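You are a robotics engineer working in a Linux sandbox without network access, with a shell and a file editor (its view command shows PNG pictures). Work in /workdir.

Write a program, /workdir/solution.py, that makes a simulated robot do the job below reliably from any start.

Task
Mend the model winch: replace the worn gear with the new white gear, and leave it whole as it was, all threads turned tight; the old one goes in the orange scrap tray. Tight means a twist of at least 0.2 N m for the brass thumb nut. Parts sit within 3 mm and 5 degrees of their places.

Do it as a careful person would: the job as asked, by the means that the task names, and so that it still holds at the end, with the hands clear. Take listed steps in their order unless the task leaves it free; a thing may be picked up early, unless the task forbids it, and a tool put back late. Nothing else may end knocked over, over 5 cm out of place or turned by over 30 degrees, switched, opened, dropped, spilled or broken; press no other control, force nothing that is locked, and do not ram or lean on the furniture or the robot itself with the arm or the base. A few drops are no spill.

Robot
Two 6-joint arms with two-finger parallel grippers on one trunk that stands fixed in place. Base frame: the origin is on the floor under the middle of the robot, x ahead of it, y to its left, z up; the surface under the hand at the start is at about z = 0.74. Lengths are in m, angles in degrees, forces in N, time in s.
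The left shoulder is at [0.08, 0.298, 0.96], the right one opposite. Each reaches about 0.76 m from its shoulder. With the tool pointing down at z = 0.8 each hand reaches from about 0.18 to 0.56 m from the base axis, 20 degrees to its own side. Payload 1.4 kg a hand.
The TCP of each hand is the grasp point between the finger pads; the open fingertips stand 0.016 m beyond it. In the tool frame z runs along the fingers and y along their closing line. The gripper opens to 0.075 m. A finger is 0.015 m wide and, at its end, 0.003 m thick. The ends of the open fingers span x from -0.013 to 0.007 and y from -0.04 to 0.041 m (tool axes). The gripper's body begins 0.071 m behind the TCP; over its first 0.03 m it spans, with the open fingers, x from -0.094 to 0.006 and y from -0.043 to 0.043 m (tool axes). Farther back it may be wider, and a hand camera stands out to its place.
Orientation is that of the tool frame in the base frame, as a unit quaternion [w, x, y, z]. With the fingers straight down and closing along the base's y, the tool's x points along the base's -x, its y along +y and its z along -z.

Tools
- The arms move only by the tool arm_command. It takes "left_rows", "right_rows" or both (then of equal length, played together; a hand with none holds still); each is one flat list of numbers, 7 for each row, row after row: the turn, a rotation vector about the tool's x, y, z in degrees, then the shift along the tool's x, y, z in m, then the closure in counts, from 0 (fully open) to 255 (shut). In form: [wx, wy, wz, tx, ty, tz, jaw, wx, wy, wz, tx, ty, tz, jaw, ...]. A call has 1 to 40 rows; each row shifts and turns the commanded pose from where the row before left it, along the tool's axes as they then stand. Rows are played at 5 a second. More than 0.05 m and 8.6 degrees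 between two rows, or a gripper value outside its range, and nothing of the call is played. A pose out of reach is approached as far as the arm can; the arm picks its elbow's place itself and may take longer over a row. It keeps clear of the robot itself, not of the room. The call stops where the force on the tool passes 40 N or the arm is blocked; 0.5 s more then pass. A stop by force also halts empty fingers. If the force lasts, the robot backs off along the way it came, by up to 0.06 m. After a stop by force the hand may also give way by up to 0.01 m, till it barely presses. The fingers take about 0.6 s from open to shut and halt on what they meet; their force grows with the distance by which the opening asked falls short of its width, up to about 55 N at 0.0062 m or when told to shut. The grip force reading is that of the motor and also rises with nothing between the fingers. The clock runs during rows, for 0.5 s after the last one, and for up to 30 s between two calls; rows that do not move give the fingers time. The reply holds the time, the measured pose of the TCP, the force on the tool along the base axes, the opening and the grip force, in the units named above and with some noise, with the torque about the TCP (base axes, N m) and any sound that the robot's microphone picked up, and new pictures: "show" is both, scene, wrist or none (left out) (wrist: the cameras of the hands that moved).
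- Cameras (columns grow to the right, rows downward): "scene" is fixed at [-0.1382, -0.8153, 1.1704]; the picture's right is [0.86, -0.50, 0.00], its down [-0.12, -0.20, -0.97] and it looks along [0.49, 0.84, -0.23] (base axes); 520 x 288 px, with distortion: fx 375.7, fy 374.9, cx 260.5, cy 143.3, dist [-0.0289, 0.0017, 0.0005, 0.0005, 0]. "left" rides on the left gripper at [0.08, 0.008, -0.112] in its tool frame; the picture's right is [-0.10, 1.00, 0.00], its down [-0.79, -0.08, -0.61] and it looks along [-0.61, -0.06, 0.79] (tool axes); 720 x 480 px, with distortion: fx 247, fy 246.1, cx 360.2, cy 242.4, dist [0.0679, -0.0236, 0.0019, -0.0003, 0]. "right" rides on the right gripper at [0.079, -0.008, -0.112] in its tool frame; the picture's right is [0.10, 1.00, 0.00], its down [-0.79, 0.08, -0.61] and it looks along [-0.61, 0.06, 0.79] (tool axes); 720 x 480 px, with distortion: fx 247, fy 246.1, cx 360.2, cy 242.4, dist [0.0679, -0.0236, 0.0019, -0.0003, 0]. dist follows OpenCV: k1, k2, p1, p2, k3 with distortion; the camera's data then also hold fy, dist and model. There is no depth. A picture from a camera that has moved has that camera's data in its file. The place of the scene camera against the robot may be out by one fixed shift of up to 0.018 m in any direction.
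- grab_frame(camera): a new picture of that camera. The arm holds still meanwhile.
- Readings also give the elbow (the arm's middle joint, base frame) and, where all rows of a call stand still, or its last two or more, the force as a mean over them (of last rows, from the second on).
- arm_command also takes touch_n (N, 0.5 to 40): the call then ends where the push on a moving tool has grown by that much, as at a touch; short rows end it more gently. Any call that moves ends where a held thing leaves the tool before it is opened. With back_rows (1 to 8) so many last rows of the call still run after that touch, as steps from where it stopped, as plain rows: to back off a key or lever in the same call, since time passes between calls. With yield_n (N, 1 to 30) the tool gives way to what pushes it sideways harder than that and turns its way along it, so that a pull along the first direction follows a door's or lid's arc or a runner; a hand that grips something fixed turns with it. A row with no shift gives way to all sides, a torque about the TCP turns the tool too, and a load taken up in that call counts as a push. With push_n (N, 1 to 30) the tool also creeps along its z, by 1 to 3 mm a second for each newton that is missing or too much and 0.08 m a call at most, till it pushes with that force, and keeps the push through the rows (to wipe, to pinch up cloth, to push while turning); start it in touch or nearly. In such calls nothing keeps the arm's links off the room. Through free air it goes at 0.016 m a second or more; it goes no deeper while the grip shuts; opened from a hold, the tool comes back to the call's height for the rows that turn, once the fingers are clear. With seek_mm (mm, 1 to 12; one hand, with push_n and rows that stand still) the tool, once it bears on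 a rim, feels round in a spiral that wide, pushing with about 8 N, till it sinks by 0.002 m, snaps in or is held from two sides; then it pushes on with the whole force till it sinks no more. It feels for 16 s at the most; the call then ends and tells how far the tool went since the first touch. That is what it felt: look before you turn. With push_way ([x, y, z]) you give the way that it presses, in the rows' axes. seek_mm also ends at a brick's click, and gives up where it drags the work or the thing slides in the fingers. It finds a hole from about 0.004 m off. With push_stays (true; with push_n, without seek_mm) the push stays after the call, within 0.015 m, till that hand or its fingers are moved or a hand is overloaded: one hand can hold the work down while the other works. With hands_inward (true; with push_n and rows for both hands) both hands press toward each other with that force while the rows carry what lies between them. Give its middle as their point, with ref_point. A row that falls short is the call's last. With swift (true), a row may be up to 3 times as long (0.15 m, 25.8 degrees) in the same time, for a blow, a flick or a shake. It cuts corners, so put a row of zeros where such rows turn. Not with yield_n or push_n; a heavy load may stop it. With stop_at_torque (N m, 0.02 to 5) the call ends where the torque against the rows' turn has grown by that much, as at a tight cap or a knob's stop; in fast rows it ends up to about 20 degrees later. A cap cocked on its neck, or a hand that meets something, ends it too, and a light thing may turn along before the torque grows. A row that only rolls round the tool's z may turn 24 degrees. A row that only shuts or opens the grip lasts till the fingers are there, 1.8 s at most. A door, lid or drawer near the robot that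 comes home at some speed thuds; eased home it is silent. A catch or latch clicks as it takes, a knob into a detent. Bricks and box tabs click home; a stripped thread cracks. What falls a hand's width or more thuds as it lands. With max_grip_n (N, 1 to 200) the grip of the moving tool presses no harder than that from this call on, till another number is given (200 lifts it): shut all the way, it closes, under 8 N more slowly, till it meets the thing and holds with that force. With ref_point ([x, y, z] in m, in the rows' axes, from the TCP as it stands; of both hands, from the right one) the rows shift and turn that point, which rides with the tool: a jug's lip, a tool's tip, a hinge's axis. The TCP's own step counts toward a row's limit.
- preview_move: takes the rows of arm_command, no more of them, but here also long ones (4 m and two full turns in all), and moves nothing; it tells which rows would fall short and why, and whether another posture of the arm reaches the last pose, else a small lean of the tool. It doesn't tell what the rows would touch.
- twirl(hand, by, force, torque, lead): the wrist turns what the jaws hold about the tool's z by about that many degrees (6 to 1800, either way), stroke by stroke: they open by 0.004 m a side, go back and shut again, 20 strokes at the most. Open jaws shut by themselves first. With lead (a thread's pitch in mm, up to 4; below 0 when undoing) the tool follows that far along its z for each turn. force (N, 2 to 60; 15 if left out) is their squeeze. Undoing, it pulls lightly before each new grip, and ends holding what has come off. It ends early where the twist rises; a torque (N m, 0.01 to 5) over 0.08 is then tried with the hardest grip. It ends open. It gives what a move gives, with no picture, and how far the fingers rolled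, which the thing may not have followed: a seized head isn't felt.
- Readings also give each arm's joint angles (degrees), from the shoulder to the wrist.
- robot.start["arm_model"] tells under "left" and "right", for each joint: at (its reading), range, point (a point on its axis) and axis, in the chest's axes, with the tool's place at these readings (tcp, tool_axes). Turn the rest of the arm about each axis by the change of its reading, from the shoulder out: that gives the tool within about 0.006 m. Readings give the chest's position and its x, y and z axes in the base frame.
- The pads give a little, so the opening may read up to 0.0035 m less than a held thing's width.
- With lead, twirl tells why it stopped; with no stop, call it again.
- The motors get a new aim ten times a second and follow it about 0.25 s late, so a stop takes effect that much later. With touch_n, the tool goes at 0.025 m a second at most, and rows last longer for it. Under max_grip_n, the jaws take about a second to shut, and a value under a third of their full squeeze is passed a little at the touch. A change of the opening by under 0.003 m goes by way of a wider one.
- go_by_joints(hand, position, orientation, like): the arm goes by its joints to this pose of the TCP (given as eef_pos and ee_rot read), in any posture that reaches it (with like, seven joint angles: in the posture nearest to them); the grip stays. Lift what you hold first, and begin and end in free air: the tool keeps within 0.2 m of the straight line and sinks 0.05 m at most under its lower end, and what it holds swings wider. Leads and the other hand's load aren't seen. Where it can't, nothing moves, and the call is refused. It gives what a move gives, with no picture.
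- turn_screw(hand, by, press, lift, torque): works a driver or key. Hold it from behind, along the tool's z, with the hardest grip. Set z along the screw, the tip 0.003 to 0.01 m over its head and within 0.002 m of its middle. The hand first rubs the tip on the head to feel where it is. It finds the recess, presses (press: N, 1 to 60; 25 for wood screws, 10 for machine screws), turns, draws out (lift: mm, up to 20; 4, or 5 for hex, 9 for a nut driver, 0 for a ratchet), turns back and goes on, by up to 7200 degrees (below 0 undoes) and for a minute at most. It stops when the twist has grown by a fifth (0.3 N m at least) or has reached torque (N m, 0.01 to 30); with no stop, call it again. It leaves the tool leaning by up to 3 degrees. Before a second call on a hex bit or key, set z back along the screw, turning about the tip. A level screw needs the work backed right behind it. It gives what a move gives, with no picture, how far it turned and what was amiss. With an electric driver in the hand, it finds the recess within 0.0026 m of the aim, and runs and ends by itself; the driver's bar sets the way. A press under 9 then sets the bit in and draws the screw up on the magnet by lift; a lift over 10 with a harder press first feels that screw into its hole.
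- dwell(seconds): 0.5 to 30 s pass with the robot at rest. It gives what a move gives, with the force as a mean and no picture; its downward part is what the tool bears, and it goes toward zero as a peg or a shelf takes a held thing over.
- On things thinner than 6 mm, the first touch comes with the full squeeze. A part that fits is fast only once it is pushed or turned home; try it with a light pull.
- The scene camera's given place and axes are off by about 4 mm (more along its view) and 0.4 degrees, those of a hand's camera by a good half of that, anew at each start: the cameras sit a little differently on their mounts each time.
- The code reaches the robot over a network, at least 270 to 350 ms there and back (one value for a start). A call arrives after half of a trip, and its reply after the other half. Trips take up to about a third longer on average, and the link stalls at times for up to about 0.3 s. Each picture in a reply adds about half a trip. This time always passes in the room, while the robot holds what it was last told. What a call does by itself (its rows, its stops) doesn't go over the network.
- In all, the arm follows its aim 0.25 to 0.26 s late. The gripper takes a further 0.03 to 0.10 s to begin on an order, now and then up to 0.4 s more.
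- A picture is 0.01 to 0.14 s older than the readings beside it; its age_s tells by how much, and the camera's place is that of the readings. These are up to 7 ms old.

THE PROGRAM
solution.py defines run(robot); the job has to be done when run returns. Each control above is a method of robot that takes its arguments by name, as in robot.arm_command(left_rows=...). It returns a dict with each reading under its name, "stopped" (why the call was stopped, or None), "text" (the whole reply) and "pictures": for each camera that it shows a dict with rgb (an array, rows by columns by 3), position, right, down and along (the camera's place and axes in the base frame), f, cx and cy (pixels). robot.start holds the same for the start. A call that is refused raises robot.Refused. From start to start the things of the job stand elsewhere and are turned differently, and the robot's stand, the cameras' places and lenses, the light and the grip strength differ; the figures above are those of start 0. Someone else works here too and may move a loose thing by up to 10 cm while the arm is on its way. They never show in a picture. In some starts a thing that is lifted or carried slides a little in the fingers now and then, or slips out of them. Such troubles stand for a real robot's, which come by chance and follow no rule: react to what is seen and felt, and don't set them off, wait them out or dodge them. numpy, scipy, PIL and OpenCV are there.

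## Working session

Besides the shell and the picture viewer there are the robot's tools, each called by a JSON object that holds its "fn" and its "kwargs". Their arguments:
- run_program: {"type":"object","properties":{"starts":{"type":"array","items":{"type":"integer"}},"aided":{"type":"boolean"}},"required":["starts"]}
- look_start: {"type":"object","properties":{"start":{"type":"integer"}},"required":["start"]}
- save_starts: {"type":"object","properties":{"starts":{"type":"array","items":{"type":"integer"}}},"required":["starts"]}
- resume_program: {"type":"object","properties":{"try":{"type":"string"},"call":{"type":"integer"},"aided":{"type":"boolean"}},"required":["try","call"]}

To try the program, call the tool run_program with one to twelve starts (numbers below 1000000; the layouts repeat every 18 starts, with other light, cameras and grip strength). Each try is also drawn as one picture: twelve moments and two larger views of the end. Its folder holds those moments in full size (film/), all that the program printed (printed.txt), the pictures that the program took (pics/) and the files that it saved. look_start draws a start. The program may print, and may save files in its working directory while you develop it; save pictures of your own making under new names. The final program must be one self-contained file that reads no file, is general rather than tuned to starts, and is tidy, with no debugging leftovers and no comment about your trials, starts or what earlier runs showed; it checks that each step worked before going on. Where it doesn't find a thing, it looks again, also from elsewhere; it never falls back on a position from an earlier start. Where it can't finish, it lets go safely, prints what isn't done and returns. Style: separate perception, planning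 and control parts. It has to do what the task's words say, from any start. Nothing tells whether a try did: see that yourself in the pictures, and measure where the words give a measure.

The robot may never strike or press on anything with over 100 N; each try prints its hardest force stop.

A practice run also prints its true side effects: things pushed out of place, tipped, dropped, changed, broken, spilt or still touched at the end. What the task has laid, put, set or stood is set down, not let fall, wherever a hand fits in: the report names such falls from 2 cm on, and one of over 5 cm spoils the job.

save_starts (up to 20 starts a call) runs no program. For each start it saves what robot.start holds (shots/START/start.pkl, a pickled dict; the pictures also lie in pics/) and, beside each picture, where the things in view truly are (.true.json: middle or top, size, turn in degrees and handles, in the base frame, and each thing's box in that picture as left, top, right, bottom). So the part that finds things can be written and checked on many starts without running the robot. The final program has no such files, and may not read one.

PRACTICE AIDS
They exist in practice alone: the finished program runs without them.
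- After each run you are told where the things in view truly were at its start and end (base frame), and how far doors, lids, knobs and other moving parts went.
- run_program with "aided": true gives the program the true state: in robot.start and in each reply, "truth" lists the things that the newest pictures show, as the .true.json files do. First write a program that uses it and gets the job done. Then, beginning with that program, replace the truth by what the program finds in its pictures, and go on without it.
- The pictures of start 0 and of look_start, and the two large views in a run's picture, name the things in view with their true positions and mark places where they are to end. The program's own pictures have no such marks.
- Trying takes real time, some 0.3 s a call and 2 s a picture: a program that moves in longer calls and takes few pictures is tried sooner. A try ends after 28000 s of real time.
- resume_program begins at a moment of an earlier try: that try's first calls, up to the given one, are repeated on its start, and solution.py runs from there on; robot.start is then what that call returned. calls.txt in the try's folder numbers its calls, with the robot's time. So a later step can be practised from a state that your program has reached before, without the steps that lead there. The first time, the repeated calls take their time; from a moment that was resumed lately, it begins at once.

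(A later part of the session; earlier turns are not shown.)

{"fn": "run_program", "kwargs": {"starts": [0,17,4,11,13], "aided": true}}

```text
start 0: the program ran to its end; ended at 1177 s after 555 calls; force stops 0; side effects: none; picture: runs/017_start0/film.png
truly, at the start (base frame, m): white gear middle [0.557, 0.08, 0.765], turned 84.0 degrees; winch drum middle [0.48, 0.118, 0.798], turned -90.0 degrees; bearing bar middle [0.48, 0.135, 0.823], turned -90.0 degrees; brass thumb nut middle [0.48, 0.197, 0.834], turned -90.0 degrees; brass thumb nut middle [0.48, 0.073, 0.834], turned -90.0 degrees; worn gear middle [0.48, 0.151, 0.789], turned -90.0 degrees; orange scrap tray top [0.435, -0.034, 0.757], turned -39.0 degrees; winch repair board middle [0.44, 0.135, 0.75], turned -90.0 degrees; winch housing middle [0.48, 0.135, 0.796], turned -90.0 degrees; orange scrap tray middle [0.435, -0.034, 0.763], turned -39.0 degrees; folded club t-shirt middle [0.44, -0.263, 0.771], turned -89.0 degrees; folded club t-shirt middle [0.448, -0.258, 0.75], turned -91.0 degrees; winch leaflet middle [0.744, 0.353, 0.873], turned -89.0 degrees
truly, at the end (base frame, m): white gear middle [0.48, 0.151, 0.789], turned -3.0 degrees; winch drum middle [0.48, 0.118, 0.798], turned -88.0 degrees; bearing bar middle [0.48, 0.134, 0.823], turned -90.0 degrees; brass thumb nut middle [0.48, 0.197, 0.834], turned 70.0 degrees; brass thumb nut middle [0.48, 0.073, 0.834], turned 131.0 degrees; worn gear middle [0.432, -0.031, 0.769], turned -36.0 degrees; orange scrap tray top [0.435, -0.034, 0.757], turned -39.0 degrees; folded club t-shirt middle [0.44, -0.263, 0.771], turned -89.0 degrees; folded club t-shirt middle [0.448, -0.258, 0.75], turned -91.0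 degrees; winch repair board middle [0.44, 0.135, 0.75], turned -90.0 degrees
truly, parts that move: brown carton back bottom flap turns from 90 (shut) to 0 (open) degrees: 0 at the start, 0 to 0 on the way, 0 at the end; brown carton back wall turns from 90 (shut) to 0 (open) degrees: 178 at the start, 178 to 178 on the way, 178 at the end
TROUBLE 291 the white gear does not sit right
Once more, as the white gear does not sit right.
Done: the winch is whole, with the white gear in it, and the worn gear lies in the tray.
calls 555 robot time 1176.9 real 2389 cpu 48

start 17: the program ran to its end; ended at 1382 s after 637 calls; force stops 0; side effects: none; picture: runs/017_start17/film.png
truly, at the start (base frame, m): white gear middle [0.345, -0.242, 0.765], turned -97.0 degrees; winch drum middle [0.48, -0.032, 0.798], turned -90.0 degrees; bearing bar middle [0.48, -0.015, 0.823], turned -90.0 degrees; brass thumb nut middle [0.48, 0.047, 0.834], turned -90.0 degrees; brass thumb nut middle [0.48, -0.077, 0.834], turned -90.0 degrees; worn gear middle [0.48, 0.001, 0.789], turned -90.0 degrees; orange scrap tray top [0.495, -0.215, 0.757], turned -90.0 degrees; orange scrap tray middle [0.495, -0.215, 0.763], turned -90.0 degrees; folded club t-shirt middle [0.44, -0.413, 0.771], turned -89.0 degrees; folded club t-shirt middle [0.448, -0.408, 0.75], turned -91.0 degrees; winch repair board middle [0.44, -0.015, 0.75], turned -90.0 degrees; winch housing middle [0.48, -0.015, 0.796], turned -90.0 degrees
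truly, at the end (base frame, m): white gear middle [0.48, 0.002, 0.789], turned -114.0 degrees; winch drum middle [0.48, -0.031, 0.798], turned -91.0 degrees; bearing bar middle [0.48, -0.015, 0.823], turned -90.0 degrees; brass thumb nut middle [0.48, 0.047, 0.834], turned 62.0 degrees; brass thumb nut middle [0.48, -0.077, 0.834], turned 171.0 degrees; worn gear middle [0.505, -0.215, 0.769], turned -156.0 degrees; orange scrap tray top [0.495, -0.215, 0.757], turned -90.0 degrees; folded club t-shirt middle [0.44, -0.413, 0.771], turned -89.0 degrees; folded club t-shirt middle [0.448, -0.408, 0.75], turned -91.0 degrees; orange scrap tray middle [0.495, -0.215, 0.763], turned -90.0 degrees
Done: the winch is whole, with the white gear in it, and the worn gear lies in the tray.
calls 637 robot time 1381.7 real 2764 cpu 49

start 4: the program ran to its end; ended at 1618 s after 799 calls; force stops 0; side effects: none; picture: runs/017_start4/film.png
truly, at the start (base frame, m): white gear middle [0.443, 0.06, 0.765], turned -81.0 degrees; winch drum middle [0.53, 0.119, 0.798], turned -90.0 degrees; bearing bar middle [0.53, 0.135, 0.823], turned -90.0 degrees; brass thumb nut middle [0.53, 0.197, 0.834], turned -90.0 degrees; brass thumb nut middle [0.53, 0.073, 0.834], turned -90.0 degrees; worn gear middle [0.53, 0.152, 0.789], turned -90.0 degrees; orange scrap tray top [0.545, -0.065, 0.757], turned -90.0 degrees; winch repair board middle [0.49, 0.135, 0.75], turned -90.0 degrees; winch housing middle [0.53, 0.135, 0.796], turned -90.0 degrees; folded club t-shirt middle [0.49, -0.263, 0.771], turned -89.0 degrees; orange scrap tray middle [0.545, -0.065, 0.763], turned -90.0 degrees; folded club t-shirt middle [0.498, -0.258, 0.75], turned -91.0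 degrees
truly, at the end (base frame, m): white gear middle [0.53, 0.151, 0.789], turned -122.0 degrees; winch drum middle [0.53, 0.118, 0.798], turned -87.0 degrees; bearing bar middle [0.53, 0.135, 0.823], turned -90.0 degrees; brass thumb nut middle [0.53, 0.197, 0.835], turned 168.0 degrees; brass thumb nut middle [0.53, 0.073, 0.835], turned 141.0 degrees; worn gear middle [0.545, -0.065, 0.769], turned -131.0 degrees; orange scrap tray top [0.545, -0.065, 0.757], turned -90.0 degrees; folded club t-shirt middle [0.49, -0.263, 0.771], turned -89.0 degrees; folded club t-shirt middle [0.498, -0.258, 0.75], turned -91.0 degrees
TROUBLE 250 the second thumb nut does not come off
Once more, as the second thumb nut does not come off.
TROUBLE 634 the second thumb nut hangs on its pins
Once more, as the second thumb nut hangs on its pins.
Done: the winch is whole, with the white gear in it, and the worn gear lies in the tray.
calls 799 robot time 1617.7 real 3473 cpu 77

start 11: the program ran to its end; ended at 1084 s after 560 calls; force stops 0; side effects: none; picture: runs/017_start11/film.png
truly, at the start (base frame, m): white gear middle [0.28, 0.086, 0.765], turned 68.0 degrees; winch drum middle [0.38, 0.069, 0.798], turned -90.0 degrees; bearing bar middle [0.38, 0.085, 0.823], turned -90.0 degrees; brass thumb nut middle [0.38, 0.147, 0.834], turned -90.0 degrees; brass thumb nut middle [0.38, 0.023, 0.834], turned -90.0 degrees; worn gear middle [0.38, 0.102, 0.789], turned -90.0 degrees; orange scrap tray top [0.357, -0.048, 0.757], turned -177.0 degrees; winch housing middle [0.38, 0.085, 0.796], turned -90.0 degrees; winch repair board middle [0.34, 0.085, 0.75], turned -90.0 degrees; orange scrap tray middle [0.357, -0.048, 0.763], turned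 -177.0 degrees; folded club t-shirt middle [0.34, -0.313, 0.771], turned -89.0 degrees; folded club t-shirt middle [0.348, -0.308, 0.75], turned -91.0 degrees; winch leaflet middle [0.668, 0.269, 0.873], turned -78.0 degrees
truly, at the end (base frame, m): white gear middle [0.38, 0.102, 0.789], turned 24.0 degrees; winch drum middle [0.38, 0.069, 0.798], turned -78.0 degrees; bearing bar middle [0.38, 0.085, 0.823], turned -90.0 degrees; brass thumb nut middle [0.38, 0.147, 0.834], turned -49.0 degrees; brass thumb nut middle [0.38, 0.023, 0.834], turned 130.0 degrees; worn gear middle [0.354, -0.05, 0.769], turned -68.0 degrees; orange scrap tray top [0.357, -0.048, 0.757], turned -177.0 degrees; folded club t-shirt middle [0.34, -0.313, 0.771], turned -89.0 degrees; folded club t-shirt middle [0.348, -0.308, 0.75], turned -91.0 degrees; winch repair board middle [0.34, 0.085, 0.75], turned -90.0 degrees; winch housing middle [0.38, 0.085, 0.796], turned -90.0 degrees
Done: the winch is whole, with the white gear in it, and the worn gear lies in the tray.
calls 560 robot time 1083.3 real 2179 cpu 57

start 13: the program ran to its end; ended at 1175 s after 562 calls; force stops 0; side effects: none; picture: runs/017_start13/film.png
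truly, at the start (base frame, m): white gear middle [0.302, -0.021, 0.765], turned -62.0 degrees; winch drum middle [0.43, -0.032, 0.798], turned -90.0 degrees; bearing bar middle [0.43, -0.015, 0.823], turned -90.0 degrees; brass thumb nut middle [0.43, 0.047, 0.834], turned -90.0 degrees; brass thumb nut middle [0.43, -0.077, 0.834], turned -90.0 degrees; worn gear middle [0.43, 0.001, 0.789], turned -90.0 degrees; orange scrap tray top [0.288, -0.178, 0.757], turned 66.0 degrees; orange scrap tray middle [0.288, -0.178, 0.763], turned 66.0 degrees; winch housing middle [0.43, -0.015, 0.796], turned -90.0 degrees; winch repair board middle [0.39, -0.015, 0.75], turned -90.0 degrees; folded club t-shirt middle [0.39, -0.413, 0.771], turned -89.0 degrees; folded club t-shirt middle [0.398, -0.408, 0.75], turned -91.0 degrees; teal club t-shirt middle [0.704, -0.207, 0.775], its own corners (two of the hem, then the upper outer ends) [[0.73, -0.25, 0.741], [0.693, -0.21, 0.741], [0.729, -0.097, 0.741], [0.738, -0.177, 0.741]], the middle of its top edge [0.723, -0.183, 0.806], 16% lying open
truly, at the end (base frame, m): white gear middle [0.43, 0.001, 0.789], turned -25.0 degrees; winch drum middle [0.43, -0.032, 0.798], turned -88.0 degrees; bearing bar middle [0.43, -0.015, 0.823], turned -90.0 degrees; brass thumb nut middle [0.43, 0.047, 0.834], turned 153.0 degrees; brass thumb nut middle [0.429, -0.077, 0.834], turned 59.0 degrees; worn gear middle [0.284, -0.183, 0.769], turned 177.0 degrees; orange scrap tray top [0.288, -0.178, 0.757], turned 66.0 degrees; folded club t-shirt middle [0.39, -0.413, 0.771], turned -89.0 degrees; folded club t-shirt middle [0.398, -0.408, 0.75], turned -91.0 degrees; orange scrap tray middle [0.288, -0.178, 0.763], turned 66.0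 degrees
TROUBLE 98 the fingers slid off the second thumb nut
Once more, as the fingers slid off the second thumb nut.
Done: the winch is whole, with the white gear in it, and the worn gear lies in the tray.
calls 562 robot time 1174.9 real 2367 cpu 57
```

```bash
cd /workdir; for s in 0 11 4; do echo "== $s"; awk '/STEP 10/{f=1} /STEP 11/{f=0} f' runs/017_start$s/trace.txt | grep -E "stroke|REPLY|__init__" | cut -c1-220 | tail -14; done
```

```text
== 0
393 741s = __init__ left tilt 0 465..235
397 750s = stroke True turns 0.64 rise 5.5 l (0.2 62.3 98.8) y-124 t0 gap 24.8 F[-0.2, -0.6, 2.8] M0.04
401 763s = stroke True turns 1.27 rise 5.1 l (-0.9 61.8 102.5) y-125 t0 gap 25.2 F[2.5, -3.1, 3.0] M0.07
405 775s = stroke True turns 1.91 rise 4.2 l (-0.1 62.6 100.1) y-125 t0 gap 25.2 F[0.7, -0.5, 2.2] M0.02
409 787s = stroke True turns 2.55 rise 3.7 l (-0.7 61.2 99.3) y-125 t0 gap 24.6 F[0.3, -0.9, 4.8] M0.05
413 799s = stroke True turns 3.19 rise 2.9 l (-1.0 62.1 99.2) y-125 t0 gap 25.3 F[-1.2, 0.1, 1.9] M0.03
417 810s = stroke True turns 3.83 rise 2.2 l (-0.1 62.5 100.6) y-125 t0 gap 25.2 F[1.7, -1.2, 2.7] M0.05
425 826s = stroke True turns 4.46 rise 1.7 l (-0.1 61.4 95.9) y-125 t0 gap 25.2 F[1.9, -1.1, 1.7] M0.04
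428 836s = stroke True turns 5.10 rise 1.1 l (-1.1 61.3 98.9) y-124 t0 gap 25.2 F[-0.6, -0.9, 3.2] M0.00
436 852s = stroke True turns 5.74 rise 0.4 l (-0.7 61.9 95.2) y-124 t0 gap 24.8 F[0.9, -0.4, 2.6] M0.04
440 863s REPLY l (-0.8 60.5 95.4) y-25 t1 gap 24.6 F[0.8, -0.4, 0.6] M-0.05 stopped in row 12 (left hand): the torque grew by the amount asked; the commanded pose is now the measured one
440 863s = stroke False turns 6.10 rise 0.1 l (-0.8 60.5 95.4) y-25 t1 gap 24.6 F[0.8, -0.4, 0.6] M-0.05
445 880s REPLY l (0.5 57.5 95.8) y83 t1 gap 24.4 F[0.7, 0.9, 1.4] M-0.03 stopped in row 27 (left hand): the torque grew by the amount asked; the commanded pose is now the measured one
445 880s = stroke False turns 6.16 rise -0.0 l (0.5 57.5 95.8) y83 t1 gap 24.4 F[0.7, 0.9, 1.4] M-0.03
== 11
417 751s = __init__ left tilt 0 455..220
420 760s = stroke True turns 0.65 rise 5.6 l (0.4 64.2 97.5) y-140 t0 gap 25.4 F[-1.5, 1.2, -1.3] M0.08
426 774s = stroke True turns 1.30 rise 5.0 l (0.1 62.0 98.9) y-140 t0 gap 25.3 F[-1.7, 1.8, 2.3] M0.02
430 786s = stroke True turns 1.96 rise 4.4 l (0.1 62.5 97.8) y-140 t0 gap 25.0 F[0.7, -0.1, 1.3] M0.06
434 797s = stroke True turns 2.61 rise 3.6 l (0.8 63.6 98.3) y-140 t0 gap 24.9 F[0.5, -1.0, 2.7] M0.05
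439 811s = stroke True turns 3.26 rise 3.0 l (1.5 64.2 96.9) y-140 t0 gap 24.7 F[1.6, -0.4, 1.9] M0.03
444 824s = stroke True turns 3.91 rise 2.4 l (1.2 63.7 96.5) y-140 t0 gap 25.2 F[2.4, -1.9, 1.4] M0.05
448 836s = stroke True turns 4.56 rise 1.8 l (0.8 63.4 96.8) y-140 t1 gap 25.4 F[0.2, 0.4, 2.4] M0.00
453 849s = stroke True turns 5.21 rise 1.1 l (1.2 63.2 95.7) y-140 t0 gap 25.2 F[2.6, -1.5, 1.8] M0.04
459 863s = stroke True turns 5.87 rise 0.4 l (0.3 62.5 94.0) y-140 t0 gap 24.8 F[-0.3, 1.0, 2.3] M0.05
463 872s REPLY l (-0.0 62.9 94.9) y34 t0 gap 24.7 F[0.6, 1.1, 0.5] M-0.05 stopped in row 6 (left hand): the torque grew by the amount asked; the commanded pose is now the measured one
463 872s = stroke False turns 6.03 rise 0.3 l (-0.0 62.9 94.9) y34 t0 gap 24.7 F[0.6, 1.1, 0.5] M-0.05
469 885s REPLY l (-0.3 59.5 93.9) y83 t0 gap 24.6 F[-0.5, 0.8, 0.7] M-0.01 stopped in row 16 (left hand): the torque grew by the amount asked; the commanded pose is now the measured one
469 885s = stroke False turns 6.07 rise 0.4 l (-0.3 59.5 93.9) y83 t0 gap 24.6 F[-0.5, 0.8, 0.7] M-0.01
== 4
520 971s = stroke True turns 1.29 rise 4.8 l (-0.5 67.9 95.9) y-90 t15 gap 24.8 F[-2.7, -0.1, -0.2] M0.03
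525 986s = stroke True turns 1.72 rise 4.5 l (-0.4 68.9 95.2) y-90 t15 gap 24.7 F[-3.6, 1.6, -1.1] M0.05
530 1000s = stroke True turns 2.15 rise 4.1 l (-0.2 67.5 95.6) y-90 t15 gap 25.2 F[-4.1, 0.2, 0.4] M0.02
538 1018s = stroke True turns 2.58 rise 3.6 l (-0.2 69.6 98.9) y-90 t15 gap 25.4 F[-0.1, 0.5, 2.2] M0.04
542 1031s = stroke True turns 3.01 rise 3.2 l (0.2 68.3 98.1) y-90 t15 gap 25.2 F[-5.4, 0.8, -0.1] M0.05
549 1046s REPLY l (0.2 60.5 93.9) y64 t17 gap 28.3 F[-1.9, 0.8, -1.8] M0.07 stopped in row 2 (left hand): the torque grew by the amount asked; the commanded pose is now the measured one
549 1046s = stroke False turns 3.01 rise 3.2 l (0.2 60.5 93.9) y64 t17 gap 28.3 F[-1.9, 0.8, -1.8] M0.07
553 1057s = stroke True turns 3.44 rise 2.7 l (0.7 70.0 93.6) y-90 t15 gap 24.7 F[-1.0, 0.4, 1.5] M-0.01
559 1073s = stroke True turns 3.87 rise 2.3 l (0.7 69.6 99.1) y-90 t15 gap 25.0 F[-0.9, 1.0, 1.1] M0.10
563 1087s = stroke True turns 4.31 rise 1.9 l (0.9 68.7 95.9) y-90 t15 gap 24.7 F[2.1, 0.0, 2.3] M0.05
567 1101s = stroke True turns 4.74 rise 1.5 l (0.4 66.9 94.7) y-90 t15 gap 25.0 F[-4.4, 0.2, -0.5] M0.02
572 1114s REPLY l (-1.0 58.8 93.3) y66 t16 gap 29.0 F[-1.8, 1.0, -1.8] M0.09 stopped in row 2 (left hand): the torque grew by the amount asked; the commanded pose is now the measured one
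572 1114s = stroke False turns 4.74 rise 1.5 l (-1.0 58.8 93.3) y66 t16 gap 29.0 F[-1.8, 1.0, -1.8] M0.09
579 1152s = stroke True turns 5.17 rise 1.0 l (0.8 69.3 93.9) y-90 t16 gap 24.5 F[-2.6, 0.2, 0.0] M-0.02
```

View /workdir/runs/017_start0/film.png

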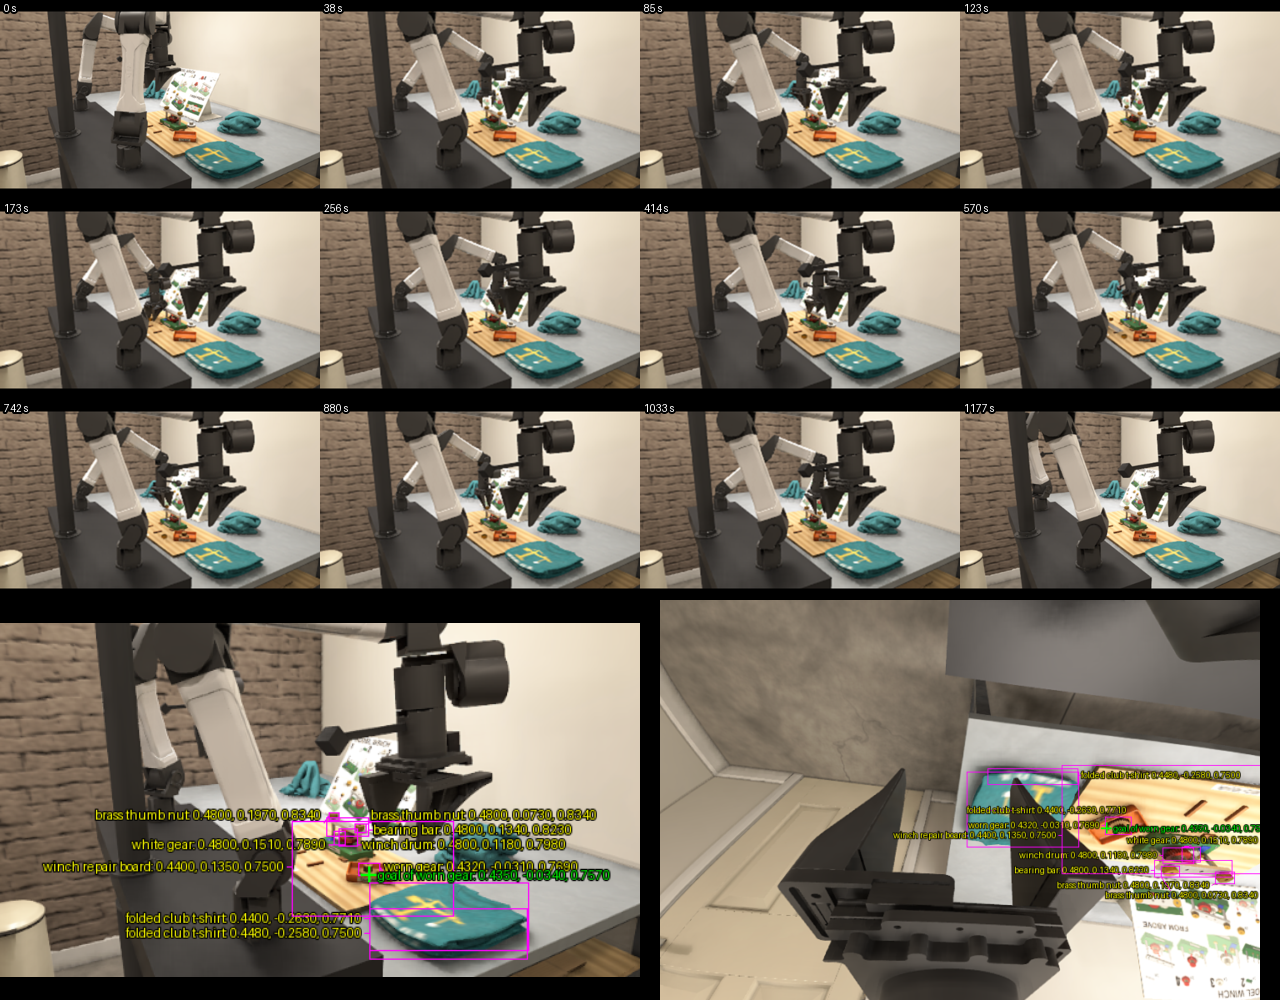

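```bash
cd /workdir; cat > solution.py <<'E'
import numpy as np
np.set_printoptions(precision=2,suppress=True,linewidth=200)
def run(robot):
    def go(label,deg,show=False,**k):
        rows=[0,0,deg,0,0,0,255]+[0,0,0,0,0,0,255]*2
        r=robot.arm_command(left_rows=[float(x) for x in rows],**({'show':'wrist'} if show else {}),**k)
        ex=[l for l in r['text'].split('\n') if l.strip() and not l.startswith(('left_','right_','chest','time_s','left joints','right joints')) and 'picture' not in l]
        T=[(t['name'][6:10],t['yaw']) for t in r.get('truth') or [] if t['name'] in('brass thumb nut','winch housing') and 'centre' in t and t['centre'][1]>.1] if show else ''
        print(label,'roll',r['left_joint angles'][-1],'M',r['left_ft_torque'],'gap',r['left_finger_gap'],r['left_grip_force'],ex,T)
    go('grip',0,True,max_grip_n=40)
    for i in range(30): go(i,2 if i<15 else 4,i%3==2)
    for i in range(4): go('back',-4,i==3)
E
```

```text
(no output)
```

{"fn": "resume_program", "kwargs": {"try": "017_start0", "call": 440, "aided": true}}

```text
start 0: the program ran to its end; ended at 916 s after 35 calls; force stops 0; side effects: wn nut0 is still touched; picture: runs/018_start0/film.png
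truly, at the start (base frame, m): white gear middle [0.557, 0.08, 0.765], turned 84.0 degrees; winch drum middle [0.48, 0.118, 0.798], turned -90.0 degrees; bearing bar middle [0.48, 0.135, 0.823], turned -90.0 degrees; brass thumb nut middle [0.48, 0.197, 0.834], turned -90.0 degrees; brass thumb nut middle [0.48, 0.073, 0.834], turned -90.0 degrees; worn gear middle [0.48, 0.151, 0.789], turned -90.0 degrees; orange scrap tray top [0.435, -0.034, 0.757], turned -39.0 degrees; winch repair board middle [0.44, 0.135, 0.75], turned -90.0 degrees; winch housing middle [0.48, 0.135, 0.796], turned -90.0 degrees; orange scrap tray middle [0.435, -0.034, 0.763], turned -39.0 degrees; folded club t-shirt middle [0.44, -0.263, 0.771], turned -89.0 degrees; folded club t-shirt middle [0.448, -0.258, 0.75], turned -91.0 degrees; winch leaflet middle [0.744, 0.353, 0.873], turned -89.0 degrees
truly, at the end (base frame, m): white gear middle [0.48, 0.151, 0.789], turned -2.0 degrees; winch drum middle [0.48, 0.118, 0.798], turned -87.0 degrees; bearing bar middle [0.48, 0.134, 0.823], turned -89.0 degrees; brass thumb nut middle [0.48, 0.197, 0.834], turned 56.0 degrees; brass thumb nut middle [0.357, 0.015, 0.76], turned 140.0 degrees; worn gear middle [0.432, -0.031, 0.769], turned -36.0 degrees; orange scrap tray top [0.435, -0.034, 0.757], turned -39.0 degrees; winch housing middle [0.48, 0.135, 0.796], turned -90.0 degrees; winch repair board middle [0.44, 0.135, 0.75], turned -90.0 degrees; orange scrap tray middle [0.435, -0.034, 0.763], turned -39.0 degrees; winch leaflet middle [0.744, 0.353, 0.873], turned -89.0 degrees; folded club t-shirt middle [0.44, -0.263, 0.771], turned -89.0 degrees; teal club t-shirt middle [0.754, -0.057, 0.775], its own corners (two of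 the hem, then the upper outer ends) [[0.78, -0.1, 0.741], [0.743, -0.06, 0.741], [0.779, 0.053, 0.741], [0.788, -0.027, 0.741]], the middle of its top edge [0.773, -0.033, 0.806], 16% lying open; folded club t-shirt middle [0.448, -0.258, 0.75], turned -91.0 degrees
truly, parts that move: brown carton back bottom flap turns from 90 (shut) to 0 (open) degrees: 0 at the start, 0 to 0 on the way, 0 at the end; brown carton back wall turns from 90 (shut) to 0 (open) degrees: 178 at the start, 178 to 178 on the way, 178 at the end
grip roll -12.9 M [-0.03, 0.09, -0.05] gap 0.0243 36.1 [] [('thum', 81.0), ('hous', -90.0)]
0 roll -13.4 M [-0.08, -0.04, 0.04] gap 0.0243 36.0 [] 
1 roll -14.6 M [0.05, -0.03, 0.1] gap 0.0243 36.3 [] 
2 roll -16.3 M [-0.01, -0.03, 0.14] gap 0.0243 35.8 [] [('thum', 78.0), ('hous', -90.0)]
3 roll -18.2 M [0.05, -0.01, 0.1] gap 0.0241 36.0 [] 
4 roll -19.7 M [0.04, 0.01, 0.15] gap 0.0241 36.2 [] 
5 roll -21.4 M [0.0, -0.02, 0.15] gap 0.0241 36.4 [] [('thum', 72.0), ('hous', -90.0)]
6 roll -23.2 M [-0.09, -0.01, 0.17] gap 0.0241 36.4 [] 
7 roll -24.9 M [0.01, 0.05, 0.21] gap 0.0241 36.6 [] 
8 roll -26.4 M [0.0, -0.1, 0.26] gap 0.0241 36.1 [] [('thum', 67.0), ('hous', -90.0)]
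9 roll -28.1 M [0.01, -0.07, 0.23] gap 0.0241 36.3 [] 
10 roll -29.8 M [0.08, -0.11, 0.27] gap 0.0241 36.9 [] 
11 roll -31.6 M [0.07, -0.05, 0.33] gap 0.0242 36.7 [] [('thum', 63.0), ('hous', -90.0)]
12 roll -33.3 M [0.01, -0.2, 0.35] gap 0.0242 36.4 [] 
13 roll -34.9 M [-0.02, -0.04, 0.39] gap 0.0242 37.0 [] 
14 roll -36.7 M [0.0, -0.18, 0.34] gap 0.0242 37.1 [] [('thum', 58.0), ('hous', -90.0)]
15 roll -40.4 M [0.05, -0.18, 0.39] gap 0.0248 33.4 [] 
16 roll -44.8 M [0.06, -0.18, 0.29] gap 0.0249 35.1 [] 
17 roll -48.7 M [0.02, 0.03, 0.32] gap 0.025 35.6 [] [('thum', 55.0), ('hous', -90.0)]
18 roll -52.8 M [0.0, 0.08, 0.3] gap 0.025 35.2 [] 
19 roll -57.1 M [-0.14, 0.19, 0.17] gap 0.0244 34.2 [] 
20 roll -61.4 M [0.0, -0.04, 0.09] gap 0.0244 32.6 [] [('thum', 55.0), ('hous', -90.0)]
21 roll -64.6 M [-0.05, 0.04, 0.21] gap 0.0243 32.6 [] 
22 roll -67.8 M [-0.08, -0.16, 0.27] gap 0.0243 32.5 [] 
23 roll -71.5 M [-0.01, 0.24, 0.34] gap 0.0246 33.5 [] [('thum', 54.0), ('hous', -90.0)]
24 roll -75.6 M [-0.03, 0.25, 0.31] gap 0.0248 34.8 [] 
25 roll -79.8 M [-0.02, 0.3, 0.28] gap 0.0249 34.8 [] 
26 roll -84.1 M [-0.06, 0.0, 0.21] gap 0.0249 34.8 [] [('thum', 54.0), ('hous', -90.0)]
27 roll -88.6 M [-0.04, -0.11, 0.12] gap 0.0248 34.2 [] 
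28 roll -92.6 M [0.04, 0.04, 0.1] gap 0.0244 33.2 [] 
29 roll -96.2 M [-0.06, -0.04, 0.18] gap 0.0243 32.4 [] [('thum', 54.0), ('hous', -90.0)]
back roll -94.9 M [0.03, -0.05, -0.08] gap 0.0242 31.8 [] 
back roll -92.0 M [0.0, 0.19, -0.16] gap 0.0242 32.6 [] 
back roll -88.7 M [-0.04, 0.06, -0.3] gap 0.0245 33.1 [] 
back roll -84.8 M [0.02, 0.12, -0.26] gap 0.0248 34.4 [] [('thum', 55.0), ('hous', -90.0)]
```

```bash
cd /workdir; cat runs/018_start0/printed.txt | cut -c1-170; awk '$1>=278 && $1<=296' runs/017_start0/trace.txt | cut -c1-200
```

```text
grip roll -12.9 M [-0.03, 0.09, -0.05] gap 0.0243 36.1 [] [('thum', 81.0), ('hous', -90.0)]
0 roll -13.4 M [-0.08, -0.04, 0.04] gap 0.0243 36.0 [] 
1 roll -14.6 M [0.05, -0.03, 0.1] gap 0.0243 36.3 [] 
2 roll -16.3 M [-0.01, -0.03, 0.14] gap 0.0243 35.8 [] [('thum', 78.0), ('hous', -90.0)]
3 roll -18.2 M [0.05, -0.01, 0.1] gap 0.0241 36.0 [] 
4 roll -19.7 M [0.04, 0.01, 0.15] gap 0.0241 36.2 [] 
5 roll -21.4 M [0.0, -0.02, 0.15] gap 0.0241 36.4 [] [('thum', 72.0), ('hous', -90.0)]
6 roll -23.2 M [-0.09, -0.01, 0.17] gap 0.0241 36.4 [] 
7 roll -24.9 M [0.01, 0.05, 0.21] gap 0.0241 36.6 [] 
8 roll -26.4 M [0.0, -0.1, 0.26] gap 0.0241 36.1 [] [('thum', 67.0), ('hous', -90.0)]
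9 roll -28.1 M [0.01, -0.07, 0.23] gap 0.0241 36.3 [] 
10 roll -29.8 M [0.08, -0.11, 0.27] gap 0.0241 36.9 [] 
11 roll -31.6 M [0.07, -0.05, 0.33] gap 0.0242 36.7 [] [('thum', 63.0), ('hous', -90.0)]
12 roll -33.3 M [0.01, -0.2, 0.35] gap 0.0242 36.4 [] 
13 roll -34.9 M [-0.02, -0.04, 0.39] gap 0.0242 37.0 [] 
14 roll -36.7 M [0.0, -0.18, 0.34] gap 0.0242 37.1 [] [('thum', 58.0), ('hous', -90.0)]
15 roll -40.4 M [0.05, -0.18, 0.39] gap 0.0248 33.4 [] 
16 roll -44.8 M [0.06, -0.18, 0.29] gap 0.0249 35.1 [] 
17 roll -48.7 M [0.02, 0.03, 0.32] gap 0.025 35.6 [] [('thum', 55.0), ('hous', -90.0)]
18 roll -52.8 M [0.0, 0.08, 0.3] gap 0.025 35.2 [] 
19 roll -57.1 M [-0.14, 0.19, 0.17] gap 0.0244 34.2 [] 
20 roll -61.4 M [0.0, -0.04, 0.09] gap 0.0244 32.6 [] [('thum', 55.0), ('hous', -90.0)]
21 roll -64.6 M [-0.05, 0.04, 0.21] gap 0.0243 32.6 [] 
22 roll -67.8 M [-0.08, -0.16, 0.27] gap 0.0243 32.5 [] 
23 roll -71.5 M [-0.01, 0.24, 0.34] gap 0.0246 33.5 [] [('thum', 54.0), ('hous', -90.0)]
24 roll -75.6 M [-0.03, 0.25, 0.31] gap 0.0248 34.8 [] 
25 roll -79.8 M [-0.02, 0.3, 0.28] gap 0.0249 34.8 [] 
26 roll -84.1 M [-0.06, 0.0, 0.21] gap 0.0249 34.8 [] [('thum', 54.0), ('hous', -90.0)]
27 roll -88.6 M [-0.04, -0.11, 0.12] gap 0.0248 34.2 [] 
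28 roll -92.6 M [0.04, 0.04, 0.1] gap 0.0244 33.2 [] 
29 roll -96.2 M [-0.06, -0.04, 0.18] gap 0.0243 32.4 [] [('thum', 54.0), ('hous', -90.0)]
back roll -94.9 M [0.03, -0.05, -0.08] gap 0.0242 31.8 [] 
back roll -92.0 M [0.0, 0.19, -0.16] gap 0.0242 32.6 [] 
back roll -88.7 M [-0.04, 0.06, -0.3] gap 0.0245 33.1 [] 
back roll -84.8 M [0.02, 0.12, -0.26] gap 0.0248 34.4 [] [('thum', 55.0), ('hous', -90.0)]
278 558s   look l (0.7 24.0 107.8) y-89 t24 gap 16.5 F[-1.0, 0.7, 1.0] M-0.01 fit 219/243  jump 1.5mm 0.2d white  (0.6 16.7 78.4) y-80.0 t0.1 true(0 16 79 y-2 t1) 62/75 65/74
279 559s   look l (0.9 23.9 106.4) y-89 t24 gap 16.5 F[2.2, 0.2, 0.3] M-0.03 fit 217/241  jump 0.8mm 0.1d white  (0.9 16.6 77.1) y-80.0 t0.2 true(1 16 77 y-2 t1) 61/75 63/74
280 561s   look l (0.8 24.0 104.5) y-89 t24 gap 16.5 F[-1.2, 1.0, 0.1] M0.00 fit 208/238  jump 0.5mm 0.2d white  (0.8 16.7 75.2) y-80.0 t0.2 true(0 16 75 y-3 t1) 62/75 64/74
281 562s   look l (0.8 24.0 104.5) y-89 t24 gap 16.5 F[-0.8, 0.1, 0.7] M-0.01 fit 212/238  jump 0.3mm 0.1d white  (0.8 16.7 75.2) y-80.0 t0.2 true(0 16 75 y-3 t1) 63/75 64/74
282 564s   look l (-1.2 24.4 102.3) y-89 t24 gap 16.5 F[0.3, 0.0, 0.8] M0.01 fit 209/240  jump 0.4mm 0.1d white  (-1.3 17.2 73.0) y-80.0 t0.2 true(-2 16 73 y-3 t1) 64/75 65/74
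283 565s   look l (-0.8 24.2 101.8) y-89 t24 gap 16.5 F[-0.5, -0.3, -0.2] M0.02 fit 210/238  jump 0.3mm 0.2d white  (-0.9 17.0 72.4) y-80.0 t0.0 true(-1 16 73 y-3 t1) 65/75 67/74
284 567s   look l (-0.6 23.6 100.7) y-89 t24 gap 16.5 F[-0.3, 0.0, 0.6] M-0.03 fit 211/238  jump 0.2mm 0.0d white  (-0.7 16.4 71.4) y-80.0 t0.0 true(-1 16 72 y-3 t1) 64/75 65/74
285 568s   look l (-0.5 23.6 100.6) y-89 t24 gap 16.5 F[-0.9, 1.2, 0.8] M0.01 fit 211/237  jump 0.1mm 0.0d white  (-0.6 16.4 71.3) y-80.0 t0.0 true(-1 16 72 y-3 t1) 65/75 66/74
286 570s   look l (-0.4 23.6 100.5) y-89 t24 gap 16.5 F[2.8, 1.8, 2.1] M0.04 fit 211/237  jump 0.5mm 0.1d white  (-0.4 16.3 71.2) y-80.0 t0.0 true(-1 16 71 y-3 t1) 66/75 68/74
287 576s   look l (-0.2 23.5 92.3) y-89 t24 gap 16.5 F[-0.2, 0.8, 0.1] M0.04 fit 198/235  jump 0.7mm 0.3d white  (-0.4 16.5 62.9) y-80.3 t0.4 true(-1 16 63 y-3 t0) 66/75 69/74
287 576s  = feel_onto_pins True
287 576s  lower (-0.1 23.7 53.3)
288 580s   look l (-0.2 23.8 53.5) y-89 t24 gap 16.5 F[1.3, 0.0, 0.8] M0.01 fit 163/213  jump 1.8mm 0.5d white  (-0.3 16.8 24.1) y-80.2 t0.4 true(-1 16 25 y-3 t0) 50/75 51/74
288 580s  = lower lacks 0.1 l (-0.2 23.8 53.5) y-89 t24 gap 16.5 F[1.3, 0.0, 0.8] M0.01
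291 585s  look l (-1.0 24.2 74.4) y-89 t24 gap 36.1 F[-0.5, -0.3, -0.2] M-0.03 fit 181/229  jump 0.9mm 0.1d
291 585s  = measure True white  (-0.2 16.5 21.7) y-0.0 t0.0 true(0 16 24 y-3 t0) 36/61
291 585s  TROUBLE the white gear does not sit right
291 585s free_hands 
291 585s STEP 8 fit drum
291 585s take drum
291 585s  travel left (-129.5 132.7 27.7) y0 t8
294 592s   look l (-128.8 131.7 72.2) y-0 t8 gap 66.6 F[1.2, -0.7, 1.4] M-0.04 fit 102/125  jump 0.2mm 0.1d
294 592s  = measure True drum (-126.3 132.6 0.0) y101.0 t0.0 true(-126 133 1 y0 t0) 74/90
```

```bash
cd /workdir; sed -i 's/max_grip_n=40/max_grip_n=200/; s/for i in range(30): go(i,2 if i<15 else 4,i%3==2)/for i in range(30): go(i,3,i%5==4)/; /back/d' solution.py; awk '$1>=88 && $1<=104' runs/017_start13/trace.txt | cut -c1-190; echo; awk '$1>=236 && $1<=256' runs/017_start4/trace.txt | cut -c1-190; echo; awk '$1>=618 && $1<=636' runs/017_start4/trace.txt | cut -c1-210
```

```text
91 215s   look r (-4.2 -62.8 136.0) y-85 t0 gap 45.1 F[2.6, 2.0, -0.5] M0.00 fit 187/206  jump 1.7mm 0.3d
94 218s  look r (0.4 -60.2 109.6) y-85 t0 gap 45.1 F[-1.0, 0.2, 0.3] M-0.03 fit 172/188  jump 1.2mm 0.3d
94 218s  = measure True second (-0.3 -61.8 74.5) y0.1 t0.0 true(0 -62 74 y-90 t0) 60/80
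94 218s  = align [1.19 1.64 0.5 ] of [2.  2.5 3. ]
94 218s = __init__ right tilt 0 275..505
97 221s look r (-0.7 -61.2 92.8) y-85 t0 gap 45.1 F[0.0, 0.0, 0.1] M0.00 fit 162/173  jump 0.5mm 0.2d
97 221s = measure True second (-0.3 -61.8 74.7) y0.2 t0.0 true(0 -62 74 y-90 t0) 56/80
97 221s = align [0.6  1.34 0.33] of [1.8 2.1 3. ]
98 225s REPLY r (17.8 -49.6 95.9) y25 t6 gap 0.1 F[0.3, 0.5, 0.2] M-0.01 stopped in row 11 (right hand): the held thing left the tool; the commanded pose is now the measured one
98 225s TROUBLE the fingers slid off the second thumb nut
98 225s free_hands 
99 226s __init__ second thumb nut 1
99 226s  travel right (-0.3 -60.8 94.2) y-85 t0
103 235s   look r (-3.5 -62.8 114.3) y-84 t2 gap 45.2 F[0.6, 0.1, 0.6] M-0.02 fit 181/188  jump 1.5mm 0.4d

239 499s  look l (-7.1 -59.0 98.9) y-30 t24 gap 45.1 F[0.0, 0.4, -0.5] M0.00 fit 50/53  jump 1.7mm 0.4d
239 499s  = measure True second (-0.6 -61.5 79.7) y-0.1 t0.0 true(-1 -62 80 y-166 t0) 69/80
243 503s  look l (-7.5 -58.8 99.6) y-30 t23 gap 45.1 F[-1.3, -0.1, 0.4] M-0.04 fit 52/56  jump 1.2mm 0.4d
243 503s  = measure True second (-0.6 -61.5 80.0) y-0.1 t0.0 true(-1 -62 80 y-166 t0) 67/80
243 503s  = align [1.16 0.97 0.64] of [1.2 1.4 2. ]
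245 506s  look l (-7.2 -58.0 99.8) y-30 t24 gap 24.7 F[1.7, -0.8, 2.4] M0.01 fit 55/58  jump 0.8mm 0.5d
245 506s  = measure True second (-0.6 -61.5 79.7) y-0.1 t0.0 true(-1 -62 80 y-166 t0) 46/52
250 514s  TROUBLE the second thumb nut does not come off
250 514s free_hands 
250 514s __init__ second thumb nut 1
250 514s  travel left (-1.4 -52.1 99.7) y-85 t32
253 520s   look l (-1.0 -52.3 120.8) y-85 t32 gap 44.9 F[0.5, -1.2, 0.1] M0.03 fit 154/176  jump 1.2mm 0.1d
256 522s  look l (-1.2 -51.7 115.6) y-85 t32 gap 44.9 F[-0.7, 0.0, -0.4] M-0.01 fit 156/177  jump 0.5mm 0.1d
256 522s  = measure True second (-0.6 -61.7 80.3) y-0.2 t0.0 true(-1 -62 80 y-166 t0) 67/81
256 522s  = align [0.71 1.09 0.21] of [2.  2.5 3. ]
256 522s = __init__ left tilt 32 275..395

620 1216s   look r (-8.3 -75.7 116.9) y40 t55 gap 24.2 F[0.7, 0.7, -1.1] M0.01 fit 101/151  jump 5.3mm 1.5d second (-1.0 -63.7 95.3) y-28.8 t1.4 true(1 -66 99 y-95 t15) 38/64 41/65
622 1217s  look r (-8.6 -75.1 115.2) y39 t55 gap 24.2 F[0.6, 0.3, -0.9] M0.04 fit 96/150  jump 0.5mm 0.1d second (-1.1 -62.8 93.7) y-30.0 t0.7 true(1 -66 98 y-96 t15) 38/64 40/65
622 1217s  = align [1.01 1.25 0.72] of [2.  2.5 3. ]
622 1217s  feel_onto_pins (-0.6 -62.0 80.0)
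623 1218s   look r (-9.0 -75.0 113.2) y38 t56 gap 24.2 F[0.5, -0.5, 0.2] M0.02 fit 69/151 UNLOCATED jump 0.0mm 0.0d second (-1.3 -62.6 91.9) y-30.4 t0.1 true(1 -66 96 y-96 t16) 39/64 43/66
624 1220s   look r (-8.9 -74.5 113.2) y38 t56 gap 24.2 F[-1.3, -0.5, -1.4] M0.00 fit 32/139 UNLOCATED jump 0.0mm 0.0d second (-1.1 -62.2 91.8) y-30.4 t0.2 true(1 -66 96 y-96 t16) 35/64 43/65
625 1222s   look r (-7.8 -73.7 114.0) y38 t56 gap 24.2 F[-0.5, -0.8, -0.1] M0.00 fit 78/148 UNLOCATED jump 0.0mm 0.0d second (0.1 -61.2 92.8) y-30.3 t0.5 true(2 -65 97 y-96 t16) 36/64 35/63
626 1224s   look r (-8.9 -74.5 110.2) y38 t56 gap 24.2 F[-2.2, -2.5, -1.3] M0.01 fit 83/151 UNLOCATED jump 0.0mm 0.0d second (-1.1 -62.2 88.8) y-30.4 t0.2 true(1 -66 93 y-96 t16) 38/64 40/65
627 1226s   look r (-7.7 -74.0 110.3) y39 t56 gap 24.2 F[0.0, 0.3, 0.7] M0.01 fit 34/139 UNLOCATED jump 0.0mm 0.0d second (-0.1 -61.4 89.1) y-29.8 t0.4 true(1 -63 93 y-96 t16) 35/64 40/65
628 1228s   look r (-8.3 -74.0 108.9) y38 t56 gap 24.2 F[0.2, -0.3, 0.1] M0.00 fit 87/150 UNLOCATED jump 0.0mm 0.0d second (-0.4 -61.6 87.7) y-30.3 t0.3 true(2 -65 92 y-96 t16) 37/64 39/65
629 1230s   look r (-8.7 -75.1 105.8) y38 t56 gap 24.2 F[-0.6, -1.1, 0.2] M-0.01 fit 77/154 UNLOCATED jump 0.0mm 0.0d second (-1.0 -62.8 84.5) y-30.4 t0.2 true(1 -65 89 y-96 t16) 36/64 33/61
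630 1232s   look r (-8.9 -74.8 104.4) y38 t56 gap 24.2 F[-0.4, 0.2, -0.3] M0.00 fit 96/157  jump 0.8mm 0.1d second (-1.2 -62.5 83.0) y-30.3 t0.3 true(1 -65 87 y-96 t15) 36/64 36/61
630 1232s  = feel_onto_pins True
630 1232s  lower (-8.3 -74.4 101.3)
631 1234s   look r (-4.8 -72.7 105.3) y38 t57 gap 24.2 F[-0.2, -0.4, 0.3] M0.02 fit 77/141 UNLOCATED jump 0.0mm 0.0d second (3.3 -60.1 84.3) y-30.3 t1.1 true(5 -62 88 y-96 t17) 36/64 41/65
632 1237s   look r (-5.9 -71.5 105.2) y39 t57 gap 24.2 F[-0.5, -1.5, 0.7] M-0.01 fit 69/147 UNLOCATED jump 0.0mm 0.0d second (2.1 -58.8 84.2) y-30.2 t1.1 true(5 -62 88 y-96 t17) 35/64 41/65
633 1244s   look r (-7.6 -72.0 105.0) y38 t57 gap 24.2 F[0.3, -0.5, 1.4] M0.02 fit 69/147 UNLOCATED jump 0.0mm 0.0d second (0.1 -59.4 83.9) y-30.0 t0.7 true(2 -62 88 y-96 t17) 35/64 38/65
634 1250s   look r (-7.3 -73.4 104.7) y38 t57 gap 24.2 F[-0.7, 0.5, 1.4] M-0.01 fit 78/145 UNLOCATED jump 0.0mm 0.0d second (0.6 -60.8 83.6) y-30.5 t0.7 true(2 -63 87 y-96 t17) 38/64 38/65
634 1250s  = lower lacks 3.4 r (-7.3 -73.4 104.7) y38 t57 gap 24.2 F[-0.7, 0.5, 1.4] M-0.01
634 1250s  TROUBLE the second thumb nut hangs on its pins
634 1250s free_hands 
634 1250s  set_down second thumb nut
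634 1250s   travel right (-67.4 -141.6 21.3) y69 t56
```

{"fn": "resume_program", "kwargs": {"try": "017_start0", "call": 440, "aided": true}}

```text
start 0: the program ran to its end; ended at 909 s after 31 calls; force stops 0; side effects: wn nut0 is still touched; picture: runs/019_start0/film.png
truly, at the start (base frame, m): white gear middle [0.557, 0.08, 0.765], turned 84.0 degrees; winch drum middle [0.48, 0.118, 0.798], turned -90.0 degrees; bearing bar middle [0.48, 0.135, 0.823], turned -90.0 degrees; brass thumb nut middle [0.48, 0.197, 0.834], turned -90.0 degrees; brass thumb nut middle [0.48, 0.073, 0.834], turned -90.0 degrees; worn gear middle [0.48, 0.151, 0.789], turned -90.0 degrees; orange scrap tray top [0.435, -0.034, 0.757], turned -39.0 degrees; winch repair board middle [0.44, 0.135, 0.75], turned -90.0 degrees; winch housing middle [0.48, 0.135, 0.796], turned -90.0 degrees; orange scrap tray middle [0.435, -0.034, 0.763], turned -39.0 degrees; folded club t-shirt middle [0.44, -0.263, 0.771], turned -89.0 degrees; folded club t-shirt middle [0.448, -0.258, 0.75], turned -91.0 degrees; winch leaflet middle [0.744, 0.353, 0.873], turned -89.0 degrees
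truly, at the end (base frame, m): white gear middle [0.48, 0.151, 0.79], turned -3.0 degrees; winch drum middle [0.48, 0.118, 0.798], turned -88.0 degrees; bearing bar middle [0.48, 0.135, 0.824], turned -90.0 degrees; brass thumb nut middle [0.48, 0.197, 0.835], turned 37.0 degrees; brass thumb nut middle [0.357, 0.015, 0.76], turned 140.0 degrees; worn gear middle [0.432, -0.031, 0.769], turned -36.0 degrees; orange scrap tray top [0.435, -0.034, 0.757], turned -39.0 degrees; winch housing middle [0.48, 0.135, 0.797], turned -90.0 degrees; winch repair board middle [0.44, 0.135, 0.75], turned -90.0 degrees; orange scrap tray middle [0.435, -0.034, 0.763], turned -39.0 degrees; winch leaflet middle [0.744, 0.353, 0.873], turned -89.0 degrees; folded club t-shirt middle [0.44, -0.263, 0.771], turned -89.0 degrees; teal club t-shirt middle [0.754, -0.057, 0.775], its own corners (two of the hem, then the upper outer ends) [[0.78, -0.1, 0.741], [0.743, -0.06, 0.741], [0.779, 0.053, 0.741], [0.788, -0.027, 0.741]], the middle of its top edge [0.773, -0.033, 0.806], 16% lying open; folded club t-shirt middle [0.448, -0.258, 0.75], turned -91.0 degrees
grip roll -12.9 M [-0.03, 0.05, -0.06] gap 0.0242 53.2 [] [('thum', 81.0), ('hous', -90.0)]
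0 roll -13.9 M [-0.02, 0.17, 0.07] gap 0.0242 53.1 [] 
1 roll -16.5 M [-0.04, 0.0, 0.12] gap 0.0242 52.8 [] 
2 roll -18.9 M [0.07, -0.07, 0.16] gap 0.0242 52.9 [] 
3 roll -21.6 M [0.02, 0.24, 0.19] gap 0.0242 53.8 [] 
4 roll -24.0 M [0.1, 0.07, 0.22] gap 0.0242 53.4 [] [('thum', 69.0), ('hous', -90.0)]
5 roll -26.5 M [-0.04, 0.21, 0.27] gap 0.0242 53.2 [] 
6 roll -29.0 M [-0.13, 0.14, 0.3] gap 0.0242 53.2 [] 
7 roll -31.5 M [-0.07, 0.15, 0.35] gap 0.0243 53.3 [] 
8 roll -33.8 M [-0.1, 0.22, 0.37] gap 0.0243 53.6 [] 
9 roll -36.5 M [0.12, -0.29, 0.46] gap 0.0243 53.3 [] [('thum', 56.0), ('hous', -90.0)]
10 roll -39.0 M [-0.09, 0.11, 0.48] gap 0.0243 53.4 [] 
11 roll -41.4 M [0.05, 0.16, 0.54] gap 0.0243 54.1 [] 
12 roll -44.0 M [0.0, -0.18, 0.53] gap 0.0243 54.0 [] 
13 roll -46.6 M [-0.07, 0.17, 0.65] gap 0.0246 54.0 [] 
14 roll -49.2 M [-0.13, 0.06, 0.64] gap 0.0246 54.3 [] [('thum', 45.0), ('hous', -90.0)]
15 roll -51.7 M [-0.09, 0.17, 0.7] gap 0.0246 55.1 [] 
16 roll -54.4 M [-0.06, -0.16, 0.73] gap 0.0247 54.7 [] 
17 roll -57.5 M [-0.04, -0.15, 0.66] gap 0.0245 54.8 [] 
18 roll -60.9 M [-0.06, -0.06, 0.57] gap 0.0246 55.4 [] 
19 roll -64.3 M [-0.02, -0.05, 0.55] gap 0.025 55.4 [] [('thum', 40.0), ('hous', -90.0)]
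20 roll -67.7 M [-0.11, 0.0, 0.49] gap 0.025 54.9 [] 
21 roll -70.8 M [-0.11, 0.19, 0.43] gap 0.0249 54.8 [] 
22 roll -74.3 M [-0.07, -0.04, 0.39] gap 0.0245 54.6 [] 
23 roll -77.4 M [-0.09, -0.02, 0.31] gap 0.0244 54.7 [] 
24 roll -80.2 M [0.0, -0.06, 0.34] gap 0.0244 53.6 [] [('thum', 39.0), ('hous', -90.0)]
25 roll -82.5 M [-0.16, 0.17, 0.49] gap 0.0245 53.9 [] 
26 roll -84.7 M [0.07, 0.22, 0.66] gap 0.0243 53.9 [] 
27 roll -87.3 M [-0.11, 0.1, 0.67] gap 0.0244 55.1 [] 
28 roll -90.5 M [-0.15, 0.13, 0.63] gap 0.0247 55.0 [] 
29 roll -93.9 M [-0.08, 0.14, 0.61] gap 0.0249 55.3 [] [('thum', 37.0), ('hous', -90.0)]
```

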